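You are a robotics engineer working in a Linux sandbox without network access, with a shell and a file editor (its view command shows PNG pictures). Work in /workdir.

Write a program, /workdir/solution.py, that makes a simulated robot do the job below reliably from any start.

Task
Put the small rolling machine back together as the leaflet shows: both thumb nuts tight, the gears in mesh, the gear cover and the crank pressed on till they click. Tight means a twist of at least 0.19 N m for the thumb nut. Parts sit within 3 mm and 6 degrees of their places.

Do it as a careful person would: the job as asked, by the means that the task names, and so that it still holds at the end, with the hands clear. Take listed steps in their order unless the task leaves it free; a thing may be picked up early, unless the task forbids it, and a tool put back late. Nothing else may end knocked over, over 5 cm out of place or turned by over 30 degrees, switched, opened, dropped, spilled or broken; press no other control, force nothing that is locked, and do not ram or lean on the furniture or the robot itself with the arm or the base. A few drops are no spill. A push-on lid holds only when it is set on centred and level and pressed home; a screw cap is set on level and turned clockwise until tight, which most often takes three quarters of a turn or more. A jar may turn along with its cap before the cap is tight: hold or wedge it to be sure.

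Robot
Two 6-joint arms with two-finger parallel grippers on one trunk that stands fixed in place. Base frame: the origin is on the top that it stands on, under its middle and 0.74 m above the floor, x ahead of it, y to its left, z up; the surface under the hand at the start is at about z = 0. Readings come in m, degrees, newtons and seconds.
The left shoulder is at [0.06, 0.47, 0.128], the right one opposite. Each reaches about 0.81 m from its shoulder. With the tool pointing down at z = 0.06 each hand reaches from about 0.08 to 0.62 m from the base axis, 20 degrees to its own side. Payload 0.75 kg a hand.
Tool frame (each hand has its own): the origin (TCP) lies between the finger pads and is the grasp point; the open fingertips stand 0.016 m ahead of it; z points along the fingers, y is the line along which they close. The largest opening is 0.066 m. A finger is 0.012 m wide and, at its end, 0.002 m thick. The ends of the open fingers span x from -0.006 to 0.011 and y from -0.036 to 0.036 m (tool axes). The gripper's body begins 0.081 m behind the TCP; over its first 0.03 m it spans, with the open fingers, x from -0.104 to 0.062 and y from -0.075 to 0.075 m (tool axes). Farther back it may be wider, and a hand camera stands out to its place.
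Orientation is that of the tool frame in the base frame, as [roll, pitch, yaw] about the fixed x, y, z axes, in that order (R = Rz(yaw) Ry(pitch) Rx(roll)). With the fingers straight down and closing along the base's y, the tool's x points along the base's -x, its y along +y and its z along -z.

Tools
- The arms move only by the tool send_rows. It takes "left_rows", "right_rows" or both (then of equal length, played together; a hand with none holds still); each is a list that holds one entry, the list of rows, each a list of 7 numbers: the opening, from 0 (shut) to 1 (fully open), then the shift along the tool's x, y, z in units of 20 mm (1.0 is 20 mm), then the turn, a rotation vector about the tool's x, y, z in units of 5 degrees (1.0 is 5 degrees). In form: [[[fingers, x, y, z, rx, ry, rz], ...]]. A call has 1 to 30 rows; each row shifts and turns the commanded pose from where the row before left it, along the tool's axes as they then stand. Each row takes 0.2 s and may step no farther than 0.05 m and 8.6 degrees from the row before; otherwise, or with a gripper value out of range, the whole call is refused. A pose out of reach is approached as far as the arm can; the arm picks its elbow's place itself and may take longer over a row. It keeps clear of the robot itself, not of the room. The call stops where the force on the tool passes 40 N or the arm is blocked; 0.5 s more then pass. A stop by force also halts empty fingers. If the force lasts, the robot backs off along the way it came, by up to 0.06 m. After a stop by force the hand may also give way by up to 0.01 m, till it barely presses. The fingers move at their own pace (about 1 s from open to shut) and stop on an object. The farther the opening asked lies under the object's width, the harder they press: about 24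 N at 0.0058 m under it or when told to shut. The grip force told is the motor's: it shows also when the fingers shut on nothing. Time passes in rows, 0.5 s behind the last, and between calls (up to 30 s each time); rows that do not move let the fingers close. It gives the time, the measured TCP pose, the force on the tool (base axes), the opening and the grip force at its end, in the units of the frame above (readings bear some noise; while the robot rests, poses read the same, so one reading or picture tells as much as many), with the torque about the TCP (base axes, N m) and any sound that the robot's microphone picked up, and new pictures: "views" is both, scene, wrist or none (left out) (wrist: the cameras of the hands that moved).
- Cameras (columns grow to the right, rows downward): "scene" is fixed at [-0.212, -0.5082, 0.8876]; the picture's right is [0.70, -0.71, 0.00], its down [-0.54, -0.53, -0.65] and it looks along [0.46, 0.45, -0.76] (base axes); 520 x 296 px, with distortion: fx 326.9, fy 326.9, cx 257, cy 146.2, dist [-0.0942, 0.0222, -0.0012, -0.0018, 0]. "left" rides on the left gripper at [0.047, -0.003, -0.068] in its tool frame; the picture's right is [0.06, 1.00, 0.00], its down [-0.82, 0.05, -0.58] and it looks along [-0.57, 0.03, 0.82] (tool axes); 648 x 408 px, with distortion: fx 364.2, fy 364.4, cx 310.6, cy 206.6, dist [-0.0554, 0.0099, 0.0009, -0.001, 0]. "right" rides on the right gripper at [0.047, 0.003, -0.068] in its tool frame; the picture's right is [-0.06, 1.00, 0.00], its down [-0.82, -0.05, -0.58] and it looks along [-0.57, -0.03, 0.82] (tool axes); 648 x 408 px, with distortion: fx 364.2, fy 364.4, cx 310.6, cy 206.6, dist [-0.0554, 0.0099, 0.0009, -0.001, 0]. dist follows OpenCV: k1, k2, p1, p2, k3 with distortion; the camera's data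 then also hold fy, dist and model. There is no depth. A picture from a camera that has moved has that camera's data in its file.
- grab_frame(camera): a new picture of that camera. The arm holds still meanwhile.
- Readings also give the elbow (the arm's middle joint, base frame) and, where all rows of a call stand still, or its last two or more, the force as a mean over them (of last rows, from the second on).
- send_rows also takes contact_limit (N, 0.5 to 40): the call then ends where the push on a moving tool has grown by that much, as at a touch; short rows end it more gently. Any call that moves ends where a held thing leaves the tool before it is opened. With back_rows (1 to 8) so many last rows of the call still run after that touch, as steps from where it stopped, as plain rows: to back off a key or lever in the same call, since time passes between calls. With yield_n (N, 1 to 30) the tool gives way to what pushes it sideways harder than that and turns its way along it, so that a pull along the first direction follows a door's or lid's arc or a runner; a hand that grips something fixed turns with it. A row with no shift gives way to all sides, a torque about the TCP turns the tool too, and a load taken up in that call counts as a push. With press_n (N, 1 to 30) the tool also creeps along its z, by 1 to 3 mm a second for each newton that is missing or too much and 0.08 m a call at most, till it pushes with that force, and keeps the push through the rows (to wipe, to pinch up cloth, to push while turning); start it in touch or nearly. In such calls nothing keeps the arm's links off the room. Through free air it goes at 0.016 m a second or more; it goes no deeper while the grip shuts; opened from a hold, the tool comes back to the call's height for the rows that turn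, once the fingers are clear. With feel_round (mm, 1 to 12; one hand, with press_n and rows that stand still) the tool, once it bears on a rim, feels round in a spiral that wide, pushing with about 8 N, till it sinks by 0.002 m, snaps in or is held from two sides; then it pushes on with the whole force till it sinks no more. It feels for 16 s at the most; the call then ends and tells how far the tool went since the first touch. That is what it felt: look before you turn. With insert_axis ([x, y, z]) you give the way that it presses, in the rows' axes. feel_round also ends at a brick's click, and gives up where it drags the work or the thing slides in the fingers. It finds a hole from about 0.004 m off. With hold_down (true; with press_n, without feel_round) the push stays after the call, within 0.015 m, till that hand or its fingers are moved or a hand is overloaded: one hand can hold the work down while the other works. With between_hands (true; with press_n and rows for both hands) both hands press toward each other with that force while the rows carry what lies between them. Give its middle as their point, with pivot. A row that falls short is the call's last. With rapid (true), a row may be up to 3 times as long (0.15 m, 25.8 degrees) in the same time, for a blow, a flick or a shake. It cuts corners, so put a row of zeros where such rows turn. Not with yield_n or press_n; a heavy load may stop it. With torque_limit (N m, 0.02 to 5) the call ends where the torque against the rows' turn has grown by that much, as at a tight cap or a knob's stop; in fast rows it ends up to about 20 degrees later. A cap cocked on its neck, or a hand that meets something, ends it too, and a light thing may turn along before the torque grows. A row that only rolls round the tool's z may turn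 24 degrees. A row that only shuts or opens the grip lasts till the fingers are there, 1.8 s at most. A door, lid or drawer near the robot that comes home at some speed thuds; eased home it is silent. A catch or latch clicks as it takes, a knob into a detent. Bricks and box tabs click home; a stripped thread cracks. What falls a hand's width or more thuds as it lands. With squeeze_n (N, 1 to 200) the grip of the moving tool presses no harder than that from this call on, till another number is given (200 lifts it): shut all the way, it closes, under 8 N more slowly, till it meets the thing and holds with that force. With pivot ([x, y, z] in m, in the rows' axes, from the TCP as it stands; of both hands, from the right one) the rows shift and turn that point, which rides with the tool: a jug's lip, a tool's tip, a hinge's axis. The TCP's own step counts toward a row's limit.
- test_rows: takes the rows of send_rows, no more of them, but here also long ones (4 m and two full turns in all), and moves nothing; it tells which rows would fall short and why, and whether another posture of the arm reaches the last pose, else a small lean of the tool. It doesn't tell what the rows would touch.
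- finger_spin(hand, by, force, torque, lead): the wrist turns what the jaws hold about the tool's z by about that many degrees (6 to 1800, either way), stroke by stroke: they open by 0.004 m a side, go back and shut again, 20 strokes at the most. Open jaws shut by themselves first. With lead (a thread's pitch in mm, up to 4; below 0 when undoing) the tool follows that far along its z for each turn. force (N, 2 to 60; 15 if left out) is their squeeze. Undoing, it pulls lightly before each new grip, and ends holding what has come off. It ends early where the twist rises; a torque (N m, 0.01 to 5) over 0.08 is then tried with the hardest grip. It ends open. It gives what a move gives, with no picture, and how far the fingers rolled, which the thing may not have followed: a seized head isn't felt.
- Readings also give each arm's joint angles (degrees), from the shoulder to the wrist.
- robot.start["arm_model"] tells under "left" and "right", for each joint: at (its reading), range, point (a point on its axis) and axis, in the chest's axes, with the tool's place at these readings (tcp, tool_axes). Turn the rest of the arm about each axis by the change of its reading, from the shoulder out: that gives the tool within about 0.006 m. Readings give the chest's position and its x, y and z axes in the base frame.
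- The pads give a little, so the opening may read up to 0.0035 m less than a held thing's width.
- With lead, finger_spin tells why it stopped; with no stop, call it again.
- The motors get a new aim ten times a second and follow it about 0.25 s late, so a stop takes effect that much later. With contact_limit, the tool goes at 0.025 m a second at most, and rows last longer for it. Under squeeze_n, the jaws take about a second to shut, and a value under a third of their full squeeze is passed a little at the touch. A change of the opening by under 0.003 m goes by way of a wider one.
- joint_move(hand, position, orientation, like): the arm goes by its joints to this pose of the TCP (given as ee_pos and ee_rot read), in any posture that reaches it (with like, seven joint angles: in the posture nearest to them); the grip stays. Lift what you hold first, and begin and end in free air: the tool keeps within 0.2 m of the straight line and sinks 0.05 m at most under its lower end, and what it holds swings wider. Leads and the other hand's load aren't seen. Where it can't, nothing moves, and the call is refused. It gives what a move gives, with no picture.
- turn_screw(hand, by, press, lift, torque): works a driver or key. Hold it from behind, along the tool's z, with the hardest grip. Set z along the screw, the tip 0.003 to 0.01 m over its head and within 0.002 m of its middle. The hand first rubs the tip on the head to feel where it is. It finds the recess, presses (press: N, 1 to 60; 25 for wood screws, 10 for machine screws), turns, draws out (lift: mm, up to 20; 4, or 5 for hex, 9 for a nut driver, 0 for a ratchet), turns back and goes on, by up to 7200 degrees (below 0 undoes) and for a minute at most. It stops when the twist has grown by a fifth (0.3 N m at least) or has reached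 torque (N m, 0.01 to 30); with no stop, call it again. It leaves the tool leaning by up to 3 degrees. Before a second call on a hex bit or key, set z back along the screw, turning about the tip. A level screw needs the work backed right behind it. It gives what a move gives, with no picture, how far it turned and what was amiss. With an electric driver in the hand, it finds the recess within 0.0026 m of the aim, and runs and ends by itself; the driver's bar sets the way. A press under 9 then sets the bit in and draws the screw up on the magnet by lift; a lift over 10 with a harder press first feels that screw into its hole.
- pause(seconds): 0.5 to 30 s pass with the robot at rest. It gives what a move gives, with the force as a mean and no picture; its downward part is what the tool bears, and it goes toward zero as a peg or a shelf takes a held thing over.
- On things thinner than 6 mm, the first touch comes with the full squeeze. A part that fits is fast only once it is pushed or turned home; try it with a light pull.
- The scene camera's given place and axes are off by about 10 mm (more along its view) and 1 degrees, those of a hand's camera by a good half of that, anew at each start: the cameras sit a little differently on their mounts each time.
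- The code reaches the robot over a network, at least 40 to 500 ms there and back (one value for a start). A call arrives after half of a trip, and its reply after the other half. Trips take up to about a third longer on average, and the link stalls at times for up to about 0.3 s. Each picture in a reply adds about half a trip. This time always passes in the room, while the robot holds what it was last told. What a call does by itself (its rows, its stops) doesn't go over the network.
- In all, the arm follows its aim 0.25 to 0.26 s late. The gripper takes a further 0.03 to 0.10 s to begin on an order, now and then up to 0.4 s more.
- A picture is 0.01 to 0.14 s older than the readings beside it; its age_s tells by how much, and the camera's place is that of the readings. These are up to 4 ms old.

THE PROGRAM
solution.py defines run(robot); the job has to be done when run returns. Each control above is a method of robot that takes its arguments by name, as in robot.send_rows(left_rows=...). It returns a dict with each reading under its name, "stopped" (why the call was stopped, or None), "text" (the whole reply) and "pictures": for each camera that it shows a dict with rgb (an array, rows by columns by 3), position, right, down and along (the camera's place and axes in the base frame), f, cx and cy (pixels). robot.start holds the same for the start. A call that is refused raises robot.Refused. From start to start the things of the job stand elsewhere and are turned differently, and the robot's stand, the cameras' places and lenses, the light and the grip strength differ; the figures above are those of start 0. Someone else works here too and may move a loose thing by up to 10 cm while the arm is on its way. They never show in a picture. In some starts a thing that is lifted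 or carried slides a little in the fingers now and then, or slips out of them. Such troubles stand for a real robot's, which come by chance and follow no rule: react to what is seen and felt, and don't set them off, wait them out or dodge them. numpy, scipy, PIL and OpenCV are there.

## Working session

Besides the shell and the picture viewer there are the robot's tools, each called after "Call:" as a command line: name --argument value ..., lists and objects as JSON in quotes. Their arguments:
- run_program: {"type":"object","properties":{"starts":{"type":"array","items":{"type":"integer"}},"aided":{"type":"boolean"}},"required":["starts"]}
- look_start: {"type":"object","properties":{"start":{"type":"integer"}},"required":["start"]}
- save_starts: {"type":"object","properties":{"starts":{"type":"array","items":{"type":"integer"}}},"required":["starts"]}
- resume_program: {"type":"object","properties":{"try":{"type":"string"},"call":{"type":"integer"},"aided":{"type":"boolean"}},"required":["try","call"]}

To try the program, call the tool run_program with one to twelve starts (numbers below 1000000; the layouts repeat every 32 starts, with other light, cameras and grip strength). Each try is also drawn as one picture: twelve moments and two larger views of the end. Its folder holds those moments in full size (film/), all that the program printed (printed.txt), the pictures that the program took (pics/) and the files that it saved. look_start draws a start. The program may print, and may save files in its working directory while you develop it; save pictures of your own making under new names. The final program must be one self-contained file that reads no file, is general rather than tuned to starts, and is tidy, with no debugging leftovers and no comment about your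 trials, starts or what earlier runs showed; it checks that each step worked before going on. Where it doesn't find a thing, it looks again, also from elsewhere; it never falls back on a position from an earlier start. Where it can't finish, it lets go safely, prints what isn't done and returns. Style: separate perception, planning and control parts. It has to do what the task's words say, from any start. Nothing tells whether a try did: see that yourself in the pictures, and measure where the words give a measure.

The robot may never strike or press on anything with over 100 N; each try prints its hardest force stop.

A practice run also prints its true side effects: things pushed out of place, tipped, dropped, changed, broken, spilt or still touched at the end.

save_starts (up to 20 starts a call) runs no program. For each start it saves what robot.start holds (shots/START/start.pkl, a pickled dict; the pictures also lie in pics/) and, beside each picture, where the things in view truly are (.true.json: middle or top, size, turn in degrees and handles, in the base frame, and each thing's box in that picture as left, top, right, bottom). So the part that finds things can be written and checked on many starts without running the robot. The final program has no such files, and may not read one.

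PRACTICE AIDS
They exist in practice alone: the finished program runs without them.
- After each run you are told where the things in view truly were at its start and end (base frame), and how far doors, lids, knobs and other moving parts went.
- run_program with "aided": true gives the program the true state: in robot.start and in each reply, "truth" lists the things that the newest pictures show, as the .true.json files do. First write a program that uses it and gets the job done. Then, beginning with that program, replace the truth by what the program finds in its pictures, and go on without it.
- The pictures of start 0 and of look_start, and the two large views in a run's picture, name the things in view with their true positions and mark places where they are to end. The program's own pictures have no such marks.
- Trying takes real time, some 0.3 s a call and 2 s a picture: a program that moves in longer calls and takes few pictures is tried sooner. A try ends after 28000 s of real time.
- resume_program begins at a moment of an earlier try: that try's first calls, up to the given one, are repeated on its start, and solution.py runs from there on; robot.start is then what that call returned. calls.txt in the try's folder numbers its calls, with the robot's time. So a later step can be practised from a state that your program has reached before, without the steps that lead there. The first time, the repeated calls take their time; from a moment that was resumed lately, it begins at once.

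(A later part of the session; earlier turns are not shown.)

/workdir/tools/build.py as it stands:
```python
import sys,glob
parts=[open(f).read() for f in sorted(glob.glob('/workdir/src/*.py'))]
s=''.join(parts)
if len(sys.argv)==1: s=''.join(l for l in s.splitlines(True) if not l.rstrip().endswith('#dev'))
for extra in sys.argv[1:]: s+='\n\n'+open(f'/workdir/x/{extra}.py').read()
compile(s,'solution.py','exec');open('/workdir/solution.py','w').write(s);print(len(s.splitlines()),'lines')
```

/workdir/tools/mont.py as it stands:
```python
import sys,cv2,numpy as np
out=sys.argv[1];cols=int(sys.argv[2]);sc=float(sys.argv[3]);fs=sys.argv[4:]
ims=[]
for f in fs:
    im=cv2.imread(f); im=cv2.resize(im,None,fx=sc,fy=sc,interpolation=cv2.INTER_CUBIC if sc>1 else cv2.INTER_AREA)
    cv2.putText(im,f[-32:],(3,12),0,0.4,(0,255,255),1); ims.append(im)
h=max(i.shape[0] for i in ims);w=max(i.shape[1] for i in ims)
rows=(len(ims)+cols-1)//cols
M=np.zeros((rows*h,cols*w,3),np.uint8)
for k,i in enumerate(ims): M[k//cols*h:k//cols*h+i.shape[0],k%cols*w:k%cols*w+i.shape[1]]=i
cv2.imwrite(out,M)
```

Call:
resume_program --try "061_start30" --call 166 --aided true

```text
start 30: the program ran to its end; ended at 951 s after 268 calls; force stops 0; side effects: none; picture: runs/062_start30/film.png
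truly, at the start (base frame, m): end housing middle [0.122, 0.146, 0.078], turned 6.0 degrees; long roller middle [0.251, 0.412, 0.093], turned -97.0 degrees; short roller middle [0.244, 0.352, 0.085], turned -97.0 degrees; side plate middle [0.313, -0.024, 0.015], turned -77.0 degrees; blue wiper middle [0.182, 0.42, 0.066], turned -97.0 degrees; spacer tube middle [0.237, 0.293, 0.075], turned -97.0 degrees; brass gear middle [0.31, 0.143, 0.005], turned 10.0 degrees; blue wiper middle [0.175, 0.36, 0.066], turned -97.0 degrees; spacer tube middle [0.168, 0.301, 0.075], turned -97.0 degrees; nylon bush middle [0.143, -0.079, 0.007], turned -110.0 degrees; brass gear middle [0.071, -0.196, 0.005], turned -179.0 degrees; thumb nut middle [0.183, -0.228, 0.009], turned 27.0 degrees; thumb nut middle [0.094, -0.009, 0.009], turned 68.0 degrees; gear cover middle [0.187, 0.019, 0.013], turned -111.0 degrees; crank middle [0.25, 0.516, 0.018], turned -89.0 degrees; extruder leaflet middle [0.514, -0.6, 0.133], turned -90.0 degrees
truly, at the end (base frame, m): end housing middle [0.122, 0.145, 0.078], turned 6.0 degrees; long roller middle [0.135, 0.147, 0.099], turned -99.0 degrees; short roller middle [0.109, 0.144, 0.091], turned -39.0 degrees; side plate middle [0.313, -0.024, 0.015], turned -77.0 degrees; blue wiper middle [0.09, 0.142, 0.074], turned 6.0 degrees; spacer tube middle [0.237, 0.293, 0.075], turned -96.0 degrees; brass gear middle [0.31, 0.143, 0.005], turned 10.0 degrees; blue wiper middle [0.153, 0.149, 0.074], turned 6.0 degrees; spacer tube middle [0.167, 0.301, 0.075], turned -96.0 degrees; nylon bush middle [0.143, -0.079, 0.007], turned -110.0 degrees; brass gear middle [0.071, -0.196, 0.005], turned -179.0 degrees; thumb nut middle [0.183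, -0.228, 0.009], turned 27.0 degrees; thumb nut middle [0.094, -0.009, 0.009], turned 68.0 degrees; gear cover middle [0.201, 0.015, 0.013], turned -112.0 degrees; crank middle [0.25, 0.516, 0.018], turned -89.0 degrees; clear barrel middle [0.24, -0.46, 0.056], turned -90.0 degrees
```

```bash
cd /workdir; python tools/sm.py 062 | fold -w 240; grep -v "trk\|loc " runs/062_start30/log.txt | cut -c1-220 | head -60
```

```text
062_start30 |2 L12 <blocked>@183 chk(0.40,14.4) chk(0.48,-7.4) chk(0.41,-10.4) chk(0.40,5.9) ex0.77 L34 L46 L34 <ground>@269 L34 put90 L-37 put0 L12 p26:2 |3 ex0.86 FOUND@360 L41 put90 L-36 put0 L7 |4 => enough 434 clock 951 wall 966 cpu 15
6 MB 366
166 PLAN {}
166 STATE step 2 blue wiper clock 0 wall 257 cpu 1
166 plans blue wiper ['0.9', 'inf']
176 pick left blue wiper tilt 12 lean 1 [-0.05  1.02  1.34 -0.45  0.15  0.17] open 0.0189 33.0 [-0.4 -0.3  2.3]
178 inspection [35.25 35.47 25.  ] 0 cost 1.94
183    NOTE blocked [-0.58 -6.98 40.9  -1.97 -0.02  0.13] [-0.9  3.2 24.3]
191    hover [ 0.76  1.29 26.57  0.47  0.02  0.16] [-0.8  6.8  2.7]
192    PECK 26 [ 0.84 -0.06 23.85 -0.02 -0.06  0.05] [0.3 4.5 5.3]
193    on [ 0.76  0.55 20.76  0.07 -0.05  0.12] [0.1 6.6 5.5]
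194    on [ 1.05  0.42 19.45 -0.03 -0.15  0.23] [-0.6  8.2  7.6]
195    on [ 1.39 -1.5  18.84 -0.43 -0.24  0.3 ] [-1.1  6.4 12.2]
196    seat 3 [ 1.63 -4.39 18.32 -1.01 -0.22  0.22] [-1.   7.7 15.8]
197    seat 6 [ 1.59 -8.27 17.32 -1.7  -0.3   0.35] [ 0.3  5.9 18.7]
198    seat 9 [ 1.78 -9.44 17.03 -2.09 -0.38  0.13] [-0.5  6.4 21.2]
204 CHECK blue wiper 0.40 [-0.91 -0.67 14.43  1.6   3.09  6.07] 121
206 CHECK blue wiper 0.48 [-0.68 -0.79 -7.39  2.38  2.43 -1.25] 117
208 CHECK blue wiper 0.41 [ -0.24   1.17 -10.37  -1.36   2.72  -5.2 ] 87
210 CHECK blue wiper 0.40 [-0.86  0.34  5.91  0.6   0.17 -4.66] 125
216 sweep left 0.643
222 EXAMINED blue wiper 3 0.77 [164.3   68.02  -0.69  -2.02  -0.08  -2.59] [151.89 134.17  41.15 105.78   0.98   2.81]
222 plans blue wiper ['inf', 'inf', '34.4']
230 pick left blue wiper tilt 34 lean 74 [ 1.91  4.06 -8.02 -0.57 -0.94 -0.49] open 0.0171 0.1 [ 3.  -2.5 15.8]
232 plans blue wiper ['inf', 'inf', '38.1']
235 retook aim [ 0.11  0.26 -0.02 -0.01 -0.08  0.14] [ 0.13  0.22 -0.19  0.    0.13  0.16]
242 pick left blue wiper tilt 46 lean 74 [ 8.18  1.33 -6.01  0.03  0.34 -0.07] open 0.0179 0.0 [ 0.8  1.3 22.7]
244 plans blue wiper ['inf', 'inf', '40.1']
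247 retook aim [ 0.15  0.41  0.77  0.06 -1.43 -0.19] [ 0.14  0.39 -0.    0.13  0.09 -0.13]
255 pick left blue wiper tilt 34 lean 74 [ 1.84  2.39 -4.41 -0.4  -0.55 -0.16] open 0.0179 0.1 [ 2.1 -1.3 14.3]
257 plans blue wiper ['inf', 'inf', '43.0']
260 retook aim [-0.14 -0.2   0.21 -0.35 -0.06 -0.05] [-0.14 -0.15 -0.51 -0.36  0.46 -0.09]
269 NOTE ground 2.370013228300764 [-3.1  1.  10.8]
272 pick left blue wiper tilt 34 lean 74 [ 2.34 -0.18 -3.28 -0.07 -0.1   0.03] open 0.0048 32.4 [-0.6  1.4  0.5]
283 put left blue wiper tilt 15 lean 90 [330.87 439.15  10.  ]
284 plans blue wiper ['inf', 'inf', '9.9']
293 pick left blue wiper tilt -37 lean 91 [ 0.93 -0.26 -0.1   0.26 -0.12 -0.09] open 0.0048 32.2 [ 1.  -0.3  1.9]
302 put left blue wiper tilt 49 lean 0 [110.76 240.05  60.  ]
303 plans blue wiper ['0.8', 'inf']
312 pick left blue wiper tilt 12 lean 0 [-0.21 -0.12 -0.11 -0.14 -0.06  0.41] open 0.0189 33.6 [-0.5 -1.   3.7]
314 inspection [35.27 35.47 25.  ] 0 cost 1.96
325    hover [-0.1   0.68 29.25  0.19 -0.16 -0.25] [ 0.1 -0.3 -0.6]
326    PECK 26 [ 0.3  -1.83 24.25 -0.29  0.07 -0.17] [0.4 0.5 8.8]
327    on [ 0.22 -2.82 24.14 -0.59  0.08 -0.01] [ 0.2  0.7 12.5]
332    hover [ 0.46  0.11 29.24 -0.1  -0.05  0.01] [-0.8  1.5 -0.2]
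333    PECK 26 [ 1.06 -1.32 24.04 -0.21 -0.14  0.01] [-0.3 -0.2  2.1]
334    on [ 0.11 -1.44 20.55 -0.21 -0.04  0.09] [-0.3  0.1  0.6]
335    on [ 0.65 -0.68 17.86 -0.12 -0.14  0.16] [ 1.  -0.9 -0.2]
336    on [ 0.22 -1.48 15.26 -0.21 -0.02 -0.23] [-0.4 -0.4  1.7]
337    seat 3 [ 0.09 -0.56 12.57 -0.21 -0.12 -0.15] [ 0.3 -0.5  3. ]
343 CHECK blue wiper 0.90 [-0.04  0.16 -1.22  0.78  0.46 -0.82] 94
346 CHECK blue wiper 0.89 [ 0.14 -0.05 -0.23  0.16  0.05 -1.03] 96
346 STATE step 3 blue wiper clock 763 wall 759 cpu 116
352 sweep left 0.672
354 sweep left 0.420
360 EXAMINED blue wiper 3 0.86 [ 176.7    47.7    20.98    7.38 -120.25 -127.4 ] [165.54 141.94  43.62 106.81   5.19   4.99]
360 FOUND blue wiper [171.93  84.88  27.03] lean 107
360 plans blue wiper ['inf', 'inf', '34.9']
369 pick left blue wiper tilt 41 lean 73 [-0.21  0.76 -0.32 -0.13 -0.03 -0.03] open 0.0048 33.3 [-0.4  1.7  1.7]
380 put left blue wiper tilt 23 lean 90 [328.93 440.62  10.  ]
381 plans blue wiper ['inf', 'inf', '10.0']
390 pick left blue wiper tilt -36 lean 90 [-0.69 -0.19  0.34  0.37  0.1  -0.19] open 0.0048 32.4 [0.  0.6 1.1]
```

```bash
cd /workdir; python tools/build.py; python tools/lint.py | grep -v "unused local"; awk 'length>120' solution.py; grep -n "#dev\|say(\|keep(\|open(\|truth" solution.py; cp solution.py /tmp/final_C.py; rm -rf /tmp/src_C; cp -r src /tmp/src_C; diff /tmp/final_B.py solution.py | grep -c '^[<>]'; sed -n 1,30p solution.py
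```

```text
3141 lines
unused globals ['run']
3141 lines; over 120: []
67
"""Put the small rolling machine together.

The file has four parts: geometry and the models of robot and kit, perception,
planning, and control with the steps of the leaflet.  Lengths are in metres,
angles in radians, and poses are 4 x 4 matrices.
"""
import copy
import itertools
import re
from dataclasses import dataclass
from functools import cached_property, lru_cache, partial

import cv2
import numpy as np
from scipy.spatial import cKDTree
from scipy.spatial.transform import Rotation

MM = 1e-3
DEG = np.pi / 180
X, Y, Z = np.eye(3)


class Trouble(Exception):
    """A step did not work out."""


# ---------------------------------------------------------------------------
# Geometry
# ---------------------------------------------------------------------------
```

Call:
run_program --starts '[187,161,164,173,175,190,176]'

```text
start 187: the program ran to its end; ended at 1605 s after 894 calls; force stops 0; side effects: none; picture: runs/063_start187/film.png
truly, at the start (base frame, m): end housing middle [0.121, 0.18, 0.078], turned 166.0 degrees; long roller middle [0.352, 0.344, 0.093], turned -61.0 degrees; short roller middle [0.381, 0.291, 0.085], turned -61.0 degrees; side plate middle [0.435, -0.019, 0.015], turned -83.0 degrees; blue wiper middle [0.291, 0.31, 0.066], turned -61.0 degrees; spacer tube middle [0.41, 0.238, 0.075], turned -61.0 degrees; nylon bush middle [0.382, 0.114, 0.007], turned 69.0 degrees; brass gear middle [0.332, -0.048, 0.005], turned -28.0 degrees; blue wiper middle [0.319, 0.258, 0.066], turned -61.0 degrees; spacer tube middle [0.348, 0.205, 0.075], turned -61.0 degrees; nylon bush middle [0.361, -0.111, 0.007], turned -145.0 degrees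; brass gear middle [0.076, -0.182, 0.005], turned 46.0 degrees; thumb nut middle [0.454, -0.151, 0.009], turned 147.0 degrees; thumb nut middle [0.273, 0.017, 0.009], turned -67.0 degrees; gear cover middle [0.341, -0.218, 0.013], turned -48.0 degrees; crank middle [0.456, 0.095, 0.018], turned -161.0 degrees
truly, at the end (base frame, m): end housing middle [0.124, 0.189, 0.078], turned 167.0 degrees; long roller middle [0.11, 0.192, 0.099], turned -74.0 degrees; short roller middle [0.136, 0.187, 0.091], turned -44.0 degrees; side plate middle [0.124, 0.189, 0.139], turned 167.0 degrees; blue wiper middle [0.093, 0.196, 0.074], turned 167.0 degrees; spacer tube middle [0.071, 0.201, 0.081], turned -45.0 degrees; blue wiper middle [0.155, 0.182, 0.074], turned -13.0 degrees; spacer tube middle [0.176, 0.177, 0.081], turned -29.0 degrees; thumb nut middle [0.176, 0.177, 0.15], turned 77.0 degrees; thumb nut middle [0.071, 0.201, 0.15], turned -114.0 degrees; gear cover middle [0.124, 0.189, 0.155], turned 167.0 degrees; crank middle [0.078, 0.2, 0.187], turned 167.0 degrees; clear barrel middle [0.34, -0.46, 0.056], turned -90.0 degrees; knurled head middle [0.33, -0.38, 0.011], turned -90.0 degrees; brass die middle [0.24, -0.47, 0.006], turned -90.0 degrees; seal ring middle [0.24, -0.405, 0.004], turned -90.0 degrees

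start 161: the program ran to its end; ended at 1517 s after 886 calls; force stops 0; side effects: none; picture: runs/063_start161/film.png
truly, at the start (base frame, m): end housing middle [0.266, 0.06, 0.078], turned -100.0 degrees; long roller middle [0.276, 0.415, 0.093], turned -71.0 degrees; short roller middle [0.296, 0.358, 0.085], turned -71.0 degrees; side plate middle [0.318, -0.108, 0.015], turned -107.0 degrees; blue wiper middle [0.21, 0.392, 0.066], turned -71.0 degrees; spacer tube middle [0.315, 0.301, 0.075], turned -71.0 degrees; nylon bush middle [0.217, -0.067, 0.007], turned 115.0 degrees; brass gear middle [0.324, 0.184, 0.005], turned -103.0 degrees; blue wiper middle [0.229, 0.336, 0.066], turned -71.0 degrees; spacer tube middle [0.249, 0.279, 0.075], turned -71.0 degrees; nylon bush middle [0.156, 0.069, 0.007], turned -66.0 degrees; brass gear middle [0.405, 0.031, 0.005], turned 25.0 degrees; thumb nut middle [0.254, -0.319, 0.009], turned -103.0 degrees; thumb nut middle [0.274, 0.181, 0.009], turned 83.0 degrees; gear cover middle [0.312, -0.245, 0.013], turned -74.0 degrees; crank middle [0.401, 0.221, 0.018], turned 95.0 degrees
truly, at the end (base frame, m): end housing middle [0.267, 0.058, 0.078], turned -103.0 degrees; long roller middle [0.264, 0.045, 0.099], turned -133.0 degrees; short roller middle [0.27, 0.071, 0.091], turned -150.0 degrees; side plate middle [0.267, 0.059, 0.139], turned -103.0 degrees; blue wiper middle [0.274, 0.09, 0.074], turned -103.0 degrees; spacer tube middle [0.254, 0.006, 0.081], turned 43.0 degrees; blue wiper middle [0.259, 0.027, 0.074], turned -103.0 degrees; spacer tube middle [0.279, 0.111, 0.081], turned -117.0 degrees; thumb nut middle [0.255, 0.006, 0.15], turned -150.0 degrees; thumb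 nut middle [0.279, 0.111, 0.15], turned -50.0 degrees; gear cover middle [0.267, 0.059, 0.155], turned -103.0 degrees; crank middle [0.257, 0.014, 0.187], turned -103.0 degrees; clear barrel middle [0.29, -0.51, 0.056], turned -90.0 degrees; knurled head middle [0.28, -0.43, 0.011], turned -90.0 degrees; pine parts block middle [0.26, 0.349, 0.02], turned -72.0 degrees; extruder leaflet middle [0.564, -0.65, 0.133], turned -90.0 degrees

start 164: the program ran to its end; ended at 2075 s after 939 calls; force stops 0; side effects: none; picture: runs/063_start164/film.png
truly, at the start (base frame, m): end housing middle [0.235, 0.121, 0.078], turned 15.0 degrees; long roller middle [0.41, 0.357, 0.093], turned -97.0 degrees; short roller middle [0.403, 0.297, 0.085], turned -97.0 degrees; side plate middle [0.367, -0.053, 0.015], turned -90.0 degrees; blue wiper middle [0.341, 0.366, 0.066], turned -97.0 degrees; spacer tube middle [0.395, 0.238, 0.075], turned -97.0 degrees; brass gear middle [0.297, -0.235, 0.005], turned -161.0 degrees; blue wiper middle [0.333, 0.306, 0.066], turned -97.0 degrees; spacer tube middle [0.326, 0.247, 0.075], turned -97.0 degrees; nylon bush middle [0.264, 0.03, 0.007], turned -103.0 degrees; brass gear middle [0.236, -0.02, 0.005], turned -22.0 degrees; thumb nut middle [0.123, -0.302, 0.009], turned -95.0 degrees; thumb nut middle [0.417, -0.278, 0.009], turned 151.0 degrees; gear cover middle [0.272, -0.104, 0.013], turned 145.0 degrees; crank middle [0.395, 0.078, 0.018], turned 45.0 degrees; pine rest middle [0.367, -0.053, 0.006], turned -90.0 degrees
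truly, at the end (base frame, m): end housing middle [0.232, 0.13, 0.078], turned 14.0 degrees; long roller middle [0.245, 0.134, 0.099], turned -92.0 degrees; short roller middle [0.22, 0.127, 0.091], turned -31.0 degrees; side plate middle [0.232, 0.131, 0.139], turned 13.0 degrees; blue wiper middle [0.263, 0.138, 0.074], turned 14.0 degrees; spacer tube middle [0.285, 0.143, 0.081], turned -46.0 degrees; blue wiper middle [0.201, 0.123, 0.074], turned -166.0 degrees; spacer tube middle [0.18, 0.118, 0.081], turned -48.0 degrees; thumb nut middle [0.285, 0.143, 0.15], turned -179.0 degrees; thumb nut middle [0.18, 0.118, 0.15], turned 145.0 degrees; gear cover middle [0.232, 0.131, 0.155], turned -167.0 degrees; crank middle [0.277, 0.142, 0.187], turned 14.0 degrees; clear barrel middle [0.29, -0.51, 0.056], turned -90.0 degrees; knurled head middle [0.28, -0.43, 0.011], turned -90.0 degrees; teal end cap middle [0.27, -0.365, 0.008], turned 90.0 degrees; white piston middle [0.19, -0.39, 0.008], turned -90.0 degrees

start 173: the program ran to its end; ended at 2310 s after 996 calls; force stops 0; side effects: none; picture: runs/063_start173/film.png
truly, at the start (base frame, m): end housing middle [0.312, 0.095, 0.078], turned 80.0 degrees; long roller middle [0.342, 0.385, 0.093], turned -72.0 degrees; short roller middle [0.361, 0.328, 0.085], turned -72.0 degrees; side plate middle [0.399, -0.061, 0.015], turned -88.0 degrees; blue wiper middle [0.275, 0.363, 0.066], turned -72.0 degrees; spacer tube middle [0.379, 0.271, 0.075], turned -72.0 degrees; nylon bush middle [0.447, -0.234, 0.007], turned -174.0 degrees; brass gear middle [0.226, 0.16, 0.005], turned -43.0 degrees; blue wiper middle [0.294, 0.306, 0.066], turned -72.0 degrees; spacer tube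 middle [0.313, 0.249, 0.075], turned -72.0 degrees; nylon bush middle [0.389, 0.084, 0.007], turned -80.0 degrees; brass gear middle [0.139, 0.076, 0.005], turned 92.0 degrees; thumb nut middle [0.221, -0.041, 0.009], turned -130.0 degrees; thumb nut middle [0.439, -0.155, 0.009], turned -178.0 degrees; gear cover middle [0.221, -0.27, 0.013], turned 170.0 degrees; crank middle [0.208, 0.056, 0.018], turned -103.0 degrees
truly, at the end (base frame, m): end housing middle [0.258, 0.027, 0.08], turned 142.0 degrees; long roller middle [0.248, 0.034, 0.101], turned -41.0 degrees; short roller middle [0.268, 0.018, 0.093], turned -115.0 degrees; side plate middle [0.259, 0.027, 0.141], turned 142.0 degrees; blue wiper middle [0.234, 0.045, 0.077], turned 142.0 degrees; spacer tube middle [0.3, -0.007, 0.082], turned -86.0 degrees; blue wiper middle [0.286, 0.004, 0.075], turned -38.0 degrees; spacer tube middle [0.215, 0.06, 0.084], turned -70.0 degrees; thumb nut middle [0.217, 0.061, 0.153], turned -99.0 degrees; thumb nut middle [0.302, -0.006, 0.151], turned -146.0 degrees; gear cover middle [0.26, 0.027, 0.157], turned 142.0 degrees; crank middle [0.186, 0.029, 0.018], turned -76.0 degrees; clear barrel middle [0.29, -0.51, 0.056], turned -90.0 degrees; teal end cap middle [0.27, -0.365, 0.008], turned 90.0 degrees; pine parts block middle [0.323, 0.321, 0.02], turned -71.0 degrees; extruder leaflet middle [0.564, -0.65, 0.133], turned -90.0 degrees
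Stopped: no arm can bring the crank to its place. Not fitted: crank.

start 175: the program ran to its end; ended at 1732 s after 904 calls; force stops 0; side effects: none; picture: runs/063_start175/film.png
truly, at the start (base frame, m): end housing middle [0.111, 0.175, 0.078], turned -152.0 degrees; long roller middle [0.381, 0.298, 0.093], turned -87.0 degrees; short roller middle [0.384, 0.238, 0.085], turned -87.0 degrees; side plate middle [0.302, -0.094, 0.015], turned -85.0 degrees; blue wiper middle [0.311, 0.295, 0.066], turned -87.0 degrees; spacer tube middle [0.387, 0.178, 0.075], turned -87.0 degrees; nylon bush middle [0.285, 0.099, 0.007], turned -2.0 degrees; brass gear middle [0.125, -0.1, 0.005], turned 8.0 degrees; blue wiper middle [0.314, 0.235, 0.066], turned -87.0 degrees; spacer tube middle [0.317, 0.175, 0.075], turned -87.0 degrees; nylon bush middle [0.058, -0.103, 0.007], turned 118.0 degrees; brass gear middle [0.385, 0.021, 0.005], turned -26.0 degrees; thumb nut middle [0.086, -0.206, 0.009], turned -40.0 degrees; thumb nut middle [0.22, 0.143, 0.009], turned 79.0 degrees; gear cover middle [0.294, -0.287, 0.013], turned -17.0 degrees; crank middle [0.238, 0.386, 0.018], turned 40.0 degrees
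truly, at the end (base frame, m): end housing middle [0.112, 0.177, 0.078], turned -152.0 degrees; long roller middle [0.1, 0.17, 0.099], turned -167.0 degrees; short roller middle [0.124, 0.183, 0.091], turned 146.0 degrees; side plate middle [0.112, 0.177, 0.139], turned -152.0 degrees; blue wiper middle [0.084, 0.162, 0.074], turned -152.0 degrees; spacer tube middle [0.065, 0.152, 0.081], turned 176.0 degrees; blue wiper middle [0.141, 0.191, 0.074], turned 28.0 degrees; spacer tube middle [0.16, 0.202, 0.081], turned 176.0 degrees; thumb nut middle [0.16, 0.202, 0.15], turned -151.0 degrees; thumb nut middle [0.065, 0.151, 0.15], turned 13.0 degrees; gear cover middle [0.112, 0.177, 0.155], turned -152.0 degrees; crank middle [0.071, 0.155, 0.187], turned -152.0 degrees; clear barrel middle [0.29, -0.51, 0.056], turned -90.0 degrees; knurled head middle [0.28, -0.43, 0.011], turned -90.0 degrees; teal end cap middle [0.27, -0.365, 0.008], turned 90.0 degrees; white piston middle [0.19, -0.39, 0.008], turned -90.0 degrees

start 190: the program ran to its end; ended at 1649 s after 854 calls; force stops 0; side effects: none; picture: runs/063_start190/film.png
truly, at the start (base frame, m): end housing middle [0.122, 0.146, 0.078], turned 6.0 degrees; long roller middle [0.251, 0.412, 0.093], turned -97.0 degrees; short roller middle [0.244, 0.352, 0.085], turned -97.0 degrees; side plate middle [0.313, -0.024, 0.015], turned -77.0 degrees; blue wiper middle [0.182, 0.42, 0.066], turned -97.0 degrees; spacer tube middle [0.237, 0.293, 0.075], turned -97.0 degrees; brass gear middle [0.31, 0.143, 0.005], turned 10.0 degrees; blue wiper middle [0.175, 0.36, 0.066], turned -97.0 degrees; spacer tube middle [0.168, 0.301, 0.075], turned -97.0 degrees; nylon bush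 middle [0.143, -0.079, 0.007], turned -110.0 degrees; brass gear middle [0.071, -0.196, 0.005], turned -179.0 degrees; thumb nut middle [0.183, -0.228, 0.009], turned 27.0 degrees; thumb nut middle [0.094, -0.009, 0.009], turned 68.0 degrees; gear cover middle [0.187, 0.019, 0.013], turned -111.0 degrees; crank middle [0.25, 0.516, 0.018], turned -89.0 degrees; extruder leaflet middle [0.514, -0.6, 0.133], turned -90.0 degrees
truly, at the end (base frame, m): end housing middle [0.121, 0.151, 0.078], turned 4.0 degrees; long roller middle [0.134, 0.152, 0.099], turned -115.0 degrees; short roller middle [0.108, 0.15, 0.091], turned -75.0 degrees; side plate middle [0.121, 0.151, 0.139], turned 3.0 degrees; blue wiper middle [0.089, 0.149, 0.074], turned 4.0 degrees; spacer tube middle [0.175, 0.155, 0.081], turned -37.0 degrees; blue wiper middle [0.153, 0.154, 0.074], turned -176.0 degrees; spacer tube middle [0.068, 0.147, 0.081], turned 157.0 degrees; thumb nut middle [0.067, 0.147, 0.15], turned -162.0 degrees; thumb nut middle [0.175, 0.155, 0.15], turned 7.0 degrees; gear cover middle [0.121, 0.151, 0.155], turned 4.0 degrees; crank middle [0.167, 0.154, 0.187], turned 4.0 degrees; clear barrel middle [0.24, -0.46, 0.056], turned -90.0 degrees; knurled head middle [0.23, -0.38, 0.011], turned -90.0 degrees; pine parts block middle [0.208, 0.358, 0.02], turned -97.0 degrees; teal end cap middle [0.22, -0.315, 0.008], turned 90.0 degrees

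start 176: the program ran to its end; ended at 1664 s after 902 calls; force stops 0; side effects: none; picture: runs/063_start176/film.png
truly, at the start (base frame, m): end housing middle [0.235, 0.057, 0.078], turned 24.0 degrees; long roller middle [0.304, 0.402, 0.093], turned -104.0 degrees; short roller middle [0.29, 0.343, 0.085], turned -104.0 degrees; side plate middle [0.368, -0.1, 0.015], turned -66.0 degrees; blue wiper middle [0.236, 0.418, 0.066], turned -104.0 degrees; spacer tube middle [0.276, 0.285, 0.075], turned -104.0 degrees; nylon bush middle [0.096, -0.061, 0.007], turned 141.0 degrees; brass gear middle [0.395, 0.079, 0.005], turned -6.0 degrees; blue wiper middle [0.222, 0.36, 0.066], turned -104.0 degrees; spacer tube middle [0.208, 0.301, 0.075], turned -104.0 degrees; nylon bush middle [0.244, -0.158, 0.007], turned -33.0 degrees; brass gear middle [0.226, -0.227, 0.005], turned 36.0 degrees; thumb nut middle [0.067, -0.132, 0.009], turned 15.0 degrees; thumb nut middle [0.158, 0.168, 0.009], turned 15.0 degrees; gear cover middle [0.399, -0.23, 0.013], turned 164.0 degrees; crank middle [0.368, 0.175, 0.018], turned 168.0 degrees
truly, at the end (base frame, m): end housing middle [0.229, 0.067, 0.078], turned 21.0 degrees; long roller middle [0.242, 0.072, 0.099], turned -87.0 degrees; short roller middle [0.217, 0.062, 0.091], turned 125.0 degrees; side plate middle [0.229, 0.067, 0.139], turned 21.0 degrees; blue wiper middle [0.199, 0.056, 0.074], turned 21.0 degrees; spacer tube middle [0.179, 0.048, 0.081], turned 141.0 degrees; blue wiper middle [0.26, 0.078, 0.074], turned -160.0 degrees; spacer tube middle [0.28, 0.086, 0.081], turned -55.0 degrees; thumb nut middle [0.179, 0.048, 0.15], turned -86.0 degrees; thumb nut middle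 [0.28, 0.086, 0.15], turned -28.0 degrees; gear cover middle [0.229, 0.067, 0.155], turned -159.0 degrees; crank middle [0.273, 0.083, 0.187], turned 21.0 degrees; clear barrel middle [0.29, -0.51, 0.056], turned -90.0 degrees; knurled head middle [0.28, -0.43, 0.011], turned -90.0 degrees; pine parts block middle [0.252, 0.353, 0.02], turned -104.0 degrees; teal end cap middle [0.27, -0.365, 0.008], turned 90.0 degrees
```

```bash
cd /workdir; ls runs/063_start173 runs/063_start173/film; cat runs/063_start173/printed.txt; head -3 runs/063_start173/calls.txt | cut -c1-250; grep -n -i "stop\|thud\|snap\|pop" runs/063_start173/calls.txt | cut -c1-200 | tail -20; ls runs/063_start173/pics | wc -l; ls runs/063_start173/pics | grep png | tail -70 | tr '\n' ' '; python tools/gears.py /tmp/g.png 063_start187:0.124,0.189 063_start161:0.267,0.058 063_start164:0.232,0.13 063_start175:0.112,0.177 063_start190:0.121,0.151 063_start176:0.229,0.067
```

```text
runs/063_start173:
calls.txt
film
film.png
pics
printed.txt
solution.py

runs/063_start173/film:
00_0s.png
01_48s.png
02_103s.png
03_209s.png
04_355s.png
05_548s.png
06_750s.png
07_929s.png
08_1146s.png
09_1569s.png
10_1931s.png
11_2310s.png
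Stopped: no arm can bring the crank to its place. Not fitted: crank.
1 1.0 s joint_move
2 2.1 s joint_move
3 5.2 s send_rows
376
637_left.png 648_left.png 655_left.png 665_left.png 672_left.png 680_left.png 688_left.png 694_left.png 700_left.png 710_left.png 718_left.png 727_left.png 732_right.png 735_right.png 741_right.png 744_right.png 760_right.png 764_left.png 767_left.png 770_left.png 779_left.png 788_left.png 797_left.png 806_left.png 809_left.png 812_left.png 816_left.png 819_left.png 822_left.png 826_right.png 829_right.png 832_right.png 834_left.png 836_right.png 838_right.png 841_left.png 843_left.png 845_left.png 848_left.png 852_left.png 855_left.png 858_left.png 868_left.png 875_left.png 881_left.png 891_left.png 897_left.png 904_left.png 907_left.png 910_left.png 918_left.png 921_left.png 924_left.png 934_left.png 938_left.png 941_left.png 946_left.png 948_left.png 964_left.png 967_left.png 971_left.png 977_left.png 979_right.png 982_left.png 984_left.png 986_left.png 988_left.png 991_left.png 994_left.png 999_left.png 
```

View /workdir/runs/063_start173/film.png

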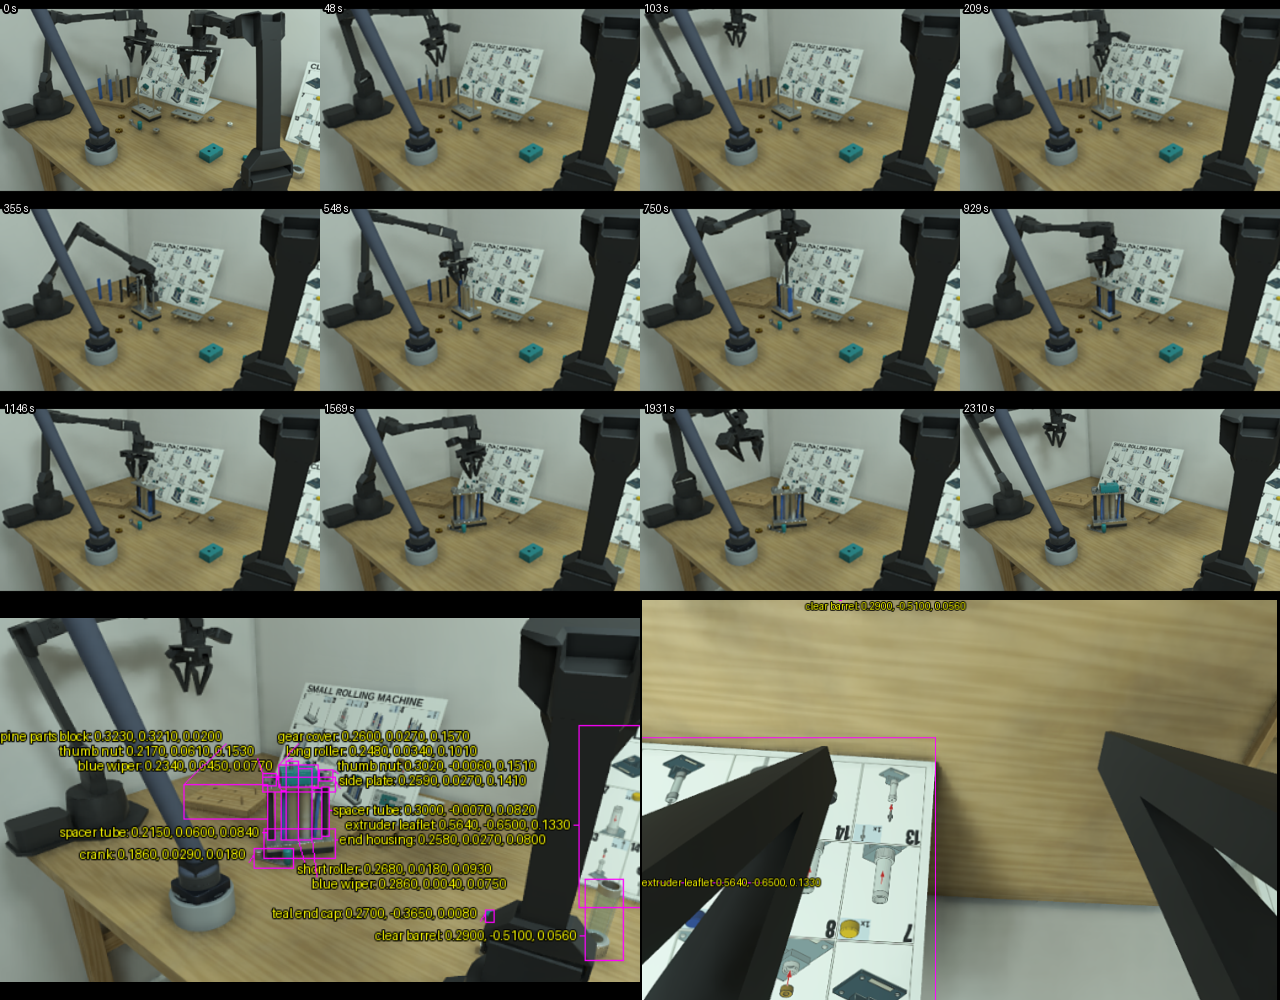

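```bash
cd /workdir; awk '$2>1100 && $2<1580' runs/063_start173/calls.txt | awk 'NR==1{print} {l=$0} END{print l}'; a=$(awk '$2>1100{print $1; exit}' runs/063_start173/calls.txt); b=$(awk '$2>1500{print $1; exit}' runs/063_start173/calls.txt); fs=$(ls runs/063_start173/pics/*.png | awk -F/ -v a=$a -v b=$b '{split($NF,x,"_"); if (x[1]+0>=a && x[1]+0<=b) print}'); echo $fs | tr ' ' '\n' | xargs -n1 basename | tr '\n' ' '; python tools/mont.py /tmp/m.png 7 0.36 $fs
```

```text
557 1100.9 s send_rows
753 1578.1 s send_rows
558_left.png 564_left.png 566_left.png 588_left.png 591_left.png 594_left.png 599_left.png 601_left.png 616_left.png 619_left.png 622_left.png 625_left.png 637_left.png 648_left.png 655_left.png 665_left.png 672_left.png 680_left.png 688_left.png 694_left.png 700_left.png 710_left.png 718_left.png 
```

View /tmp/m.png

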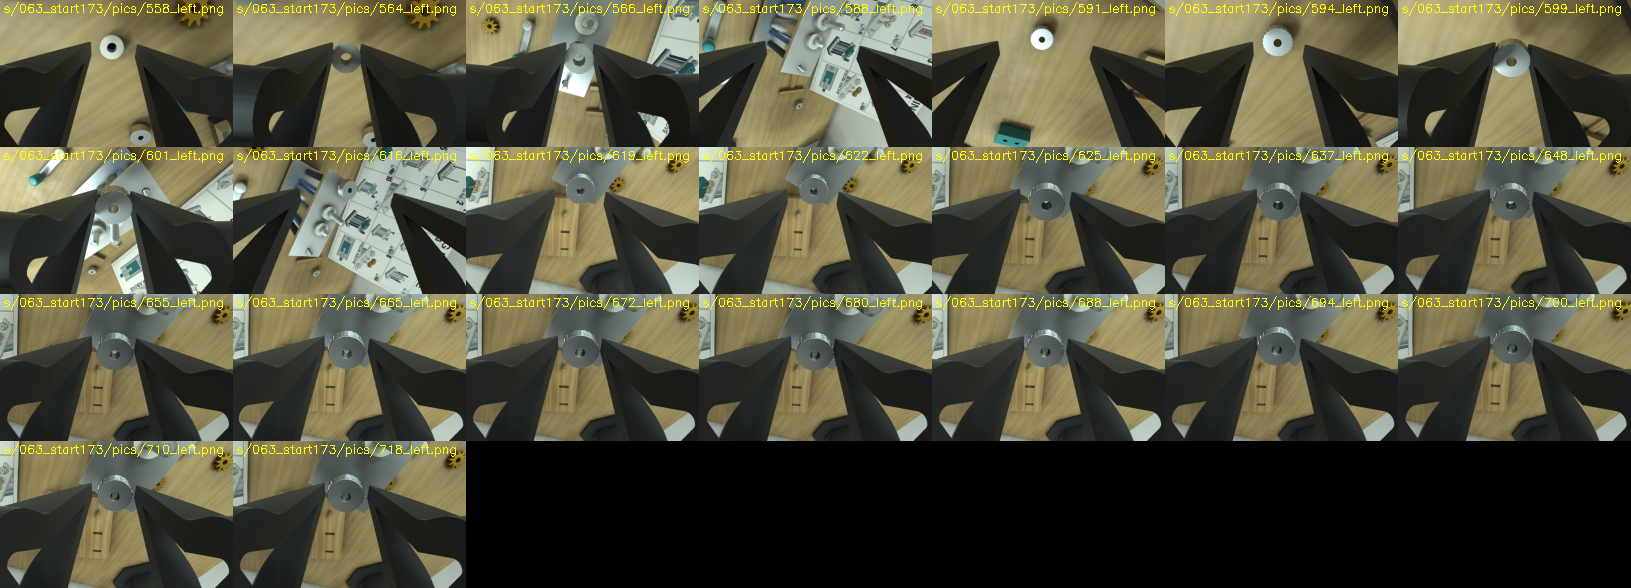

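View /tmp/g.png

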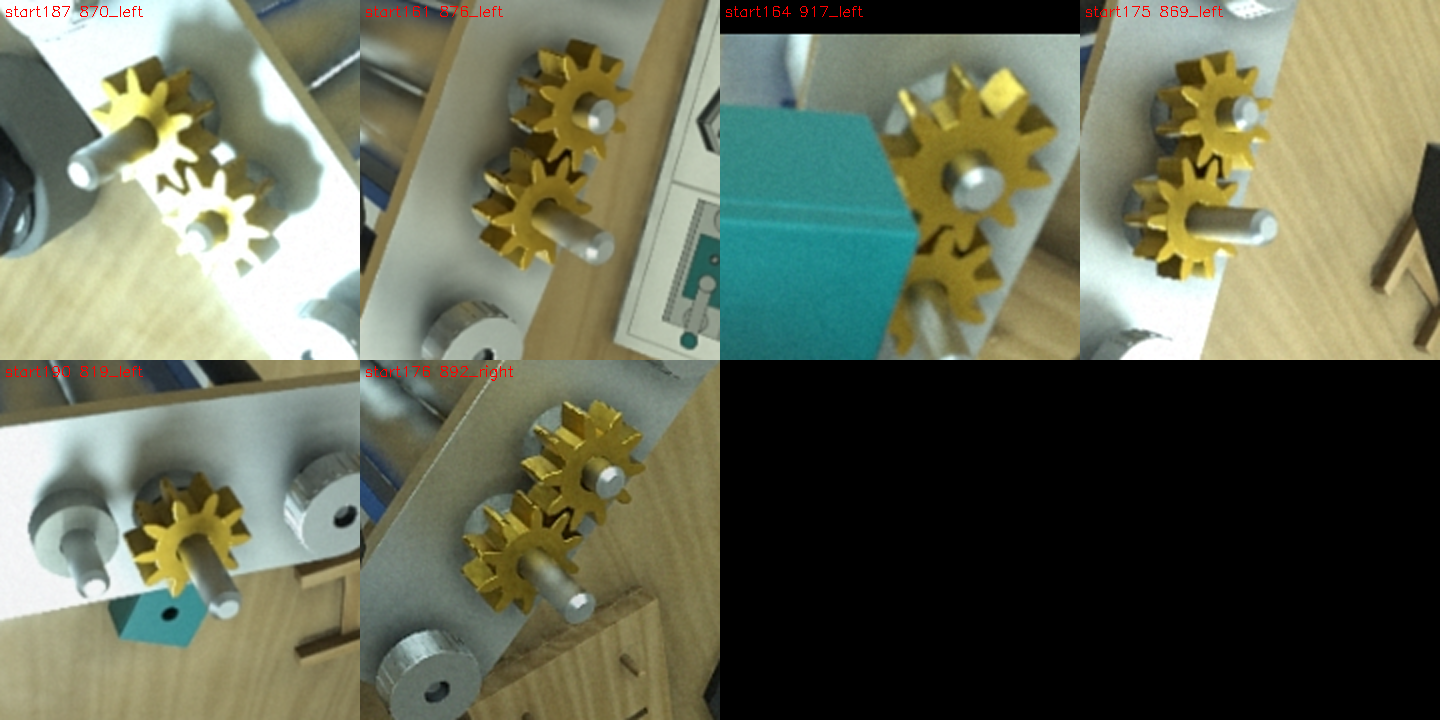

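```bash
cd /workdir; sed -n '700,762p' runs/063_start173/calls.txt | tr '\n' ';'; cd runs/063_start173/pics; python /workdir/tools/mont.py /tmp/m.png 4 0.62 718_left.png 727_left.png 732_right.png 735_right.png 741_right.png 744_right.png 760_right.png 764_left.png 767_left.png 986_left.png 991_left.png 999_left.png; cd ../../063_start190/pics;  python /workdir/tools/mont.py /tmp/m2.png 5 0.5 $(ls *.png | tail -20)
```

```text
700 1439.5 s send_rows;701 1443.2 s send_rows;702 1444.2 s send_rows;703 1445.8 s send_rows;704 1447.0 s send_rows;705 1448.0 s send_rows;706 1449.8 s send_rows;707 1451.2 s send_rows;708 1452.2 s send_rows;709 1453.8 s send_rows;710 1455.0 s send_rows;711 1456.6 s send_rows;712 1463.4 s send_rows;713 1466.8 s send_rows;714 1468.2 s send_rows;715 1475.1 s send_rows;716 1478.7 s send_rows;717 1479.7 s send_rows;718 1481.2 s send_rows;719 1482.6 s send_rows;720 1489.5 s send_rows;721 1492.9 s send_rows;722 1494.3 s send_rows;723 1501.2 s send_rows;724 1504.8 s send_rows;725 1505.8 s send_rows;726 1507.4 s send_rows;727 1508.7 s send_rows;728 1510.2 s send_rows;729 1517.0 s send_rows;730 1520.4 s send_rows;731 1521.8 s send_rows;732 1528.6 s send_rows;733 1532.2 s send_rows;734 1533.3 s send_rows;735 1534.8 s send_rows;736 1536.0 s send_rows;737 1537.5 s send_rows;738 1544.3 s send_rows;739 1547.7 s send_rows;740 1549.1 s send_rows;741 1556.0 s send_rows;742 1559.6 s send_rows;743 1560.6 s send_rows;744 1562.3 s send_rows;745 1563.9 s send_rows;746 1564.9 s send_rows;747 1566.5 s send_rows;748 1567.7 s send_rows;749 1568.7 s send_rows;750 1570.8 s send_rows;751 1575.6 s send_rows;752 1576.6 s send_rows;753 1578.1 s send_rows;754 1580.2 s send_rows;755 1581.2 s send_rows;756 1582.7 s send_rows;757 1585.4 s send_rows;758 1586.4 s send_rows;759 1588.0 s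 send_rows;760 1590.4 s send_rows;761 1594.7 s send_rows;762 1595.7 s send_rows;
```

View /tmp/m.png

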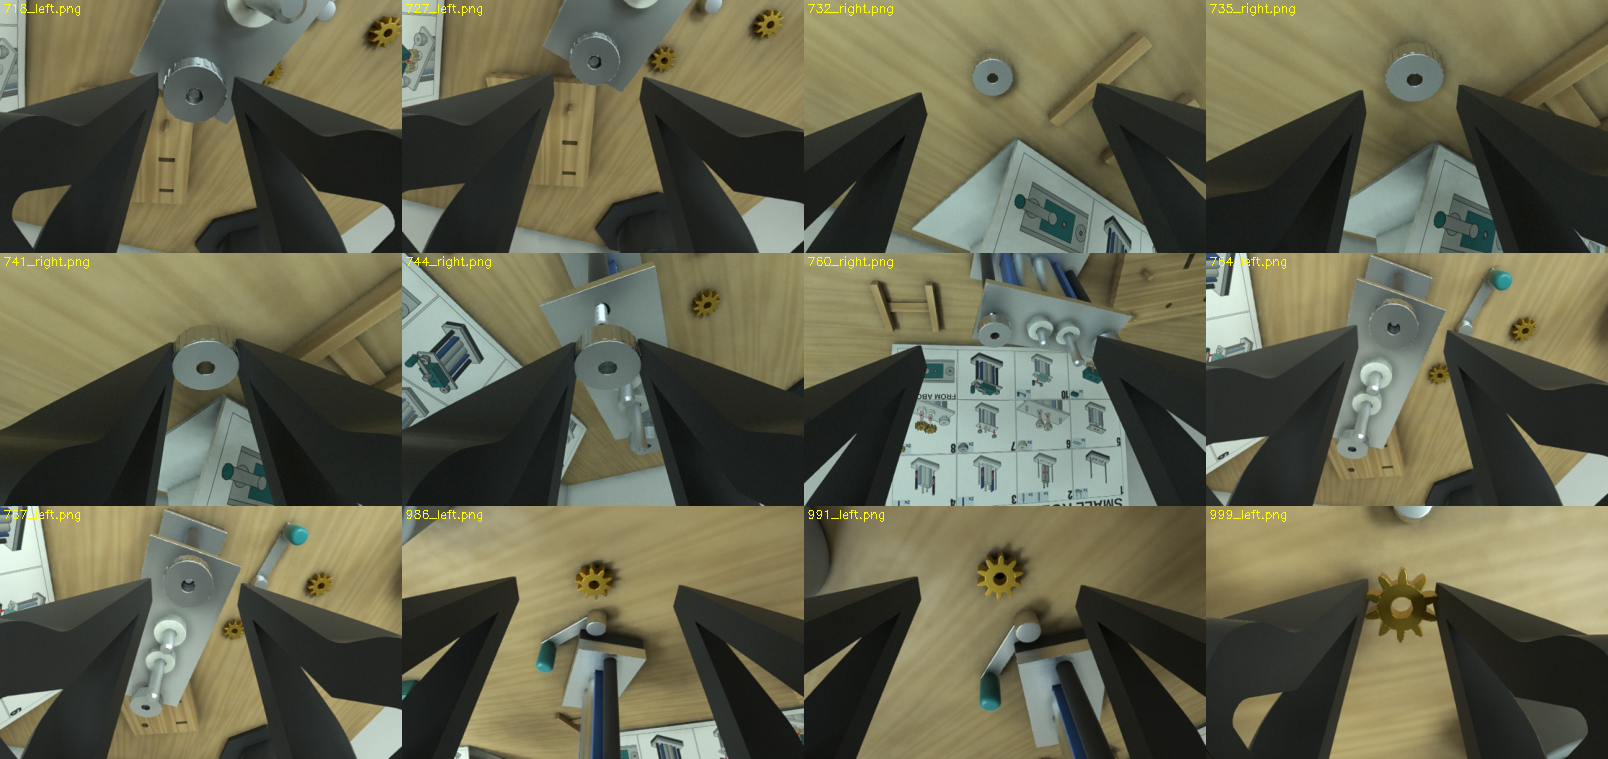

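View /tmp/m2.png

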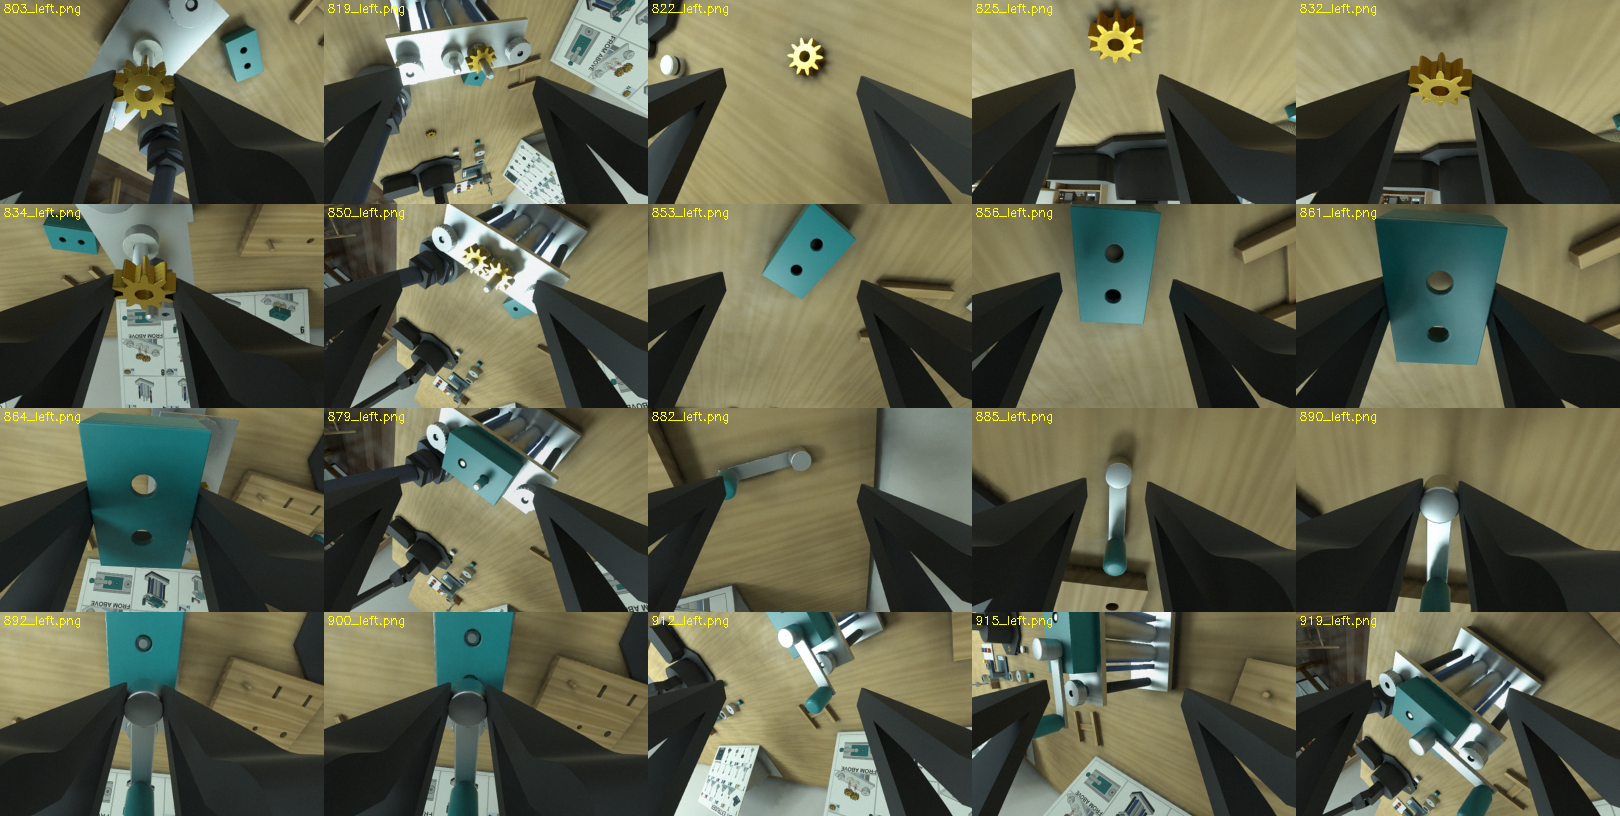

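```bash
cd /workdir/runs/063_start173/pics; python /workdir/tools/mont.py /tmp/m.png 6 0.44 770_left.png 779_left.png 788_left.png 797_left.png 806_left.png 809_left.png 812_left.png 816_left.png 819_left.png 822_left.png 826_right.png 829_right.png 832_right.png 834_left.png 836_right.png 838_right.png 841_left.png 843_left.png 845_left.png 848_left.png 852_left.png 855_left.png 858_left.png 868_left.png; ls *.png | sort -n | tail -5
```

```text
1034_right.png
1036_right.png
1053_right.png
1057_left.png
1059_left.png
```

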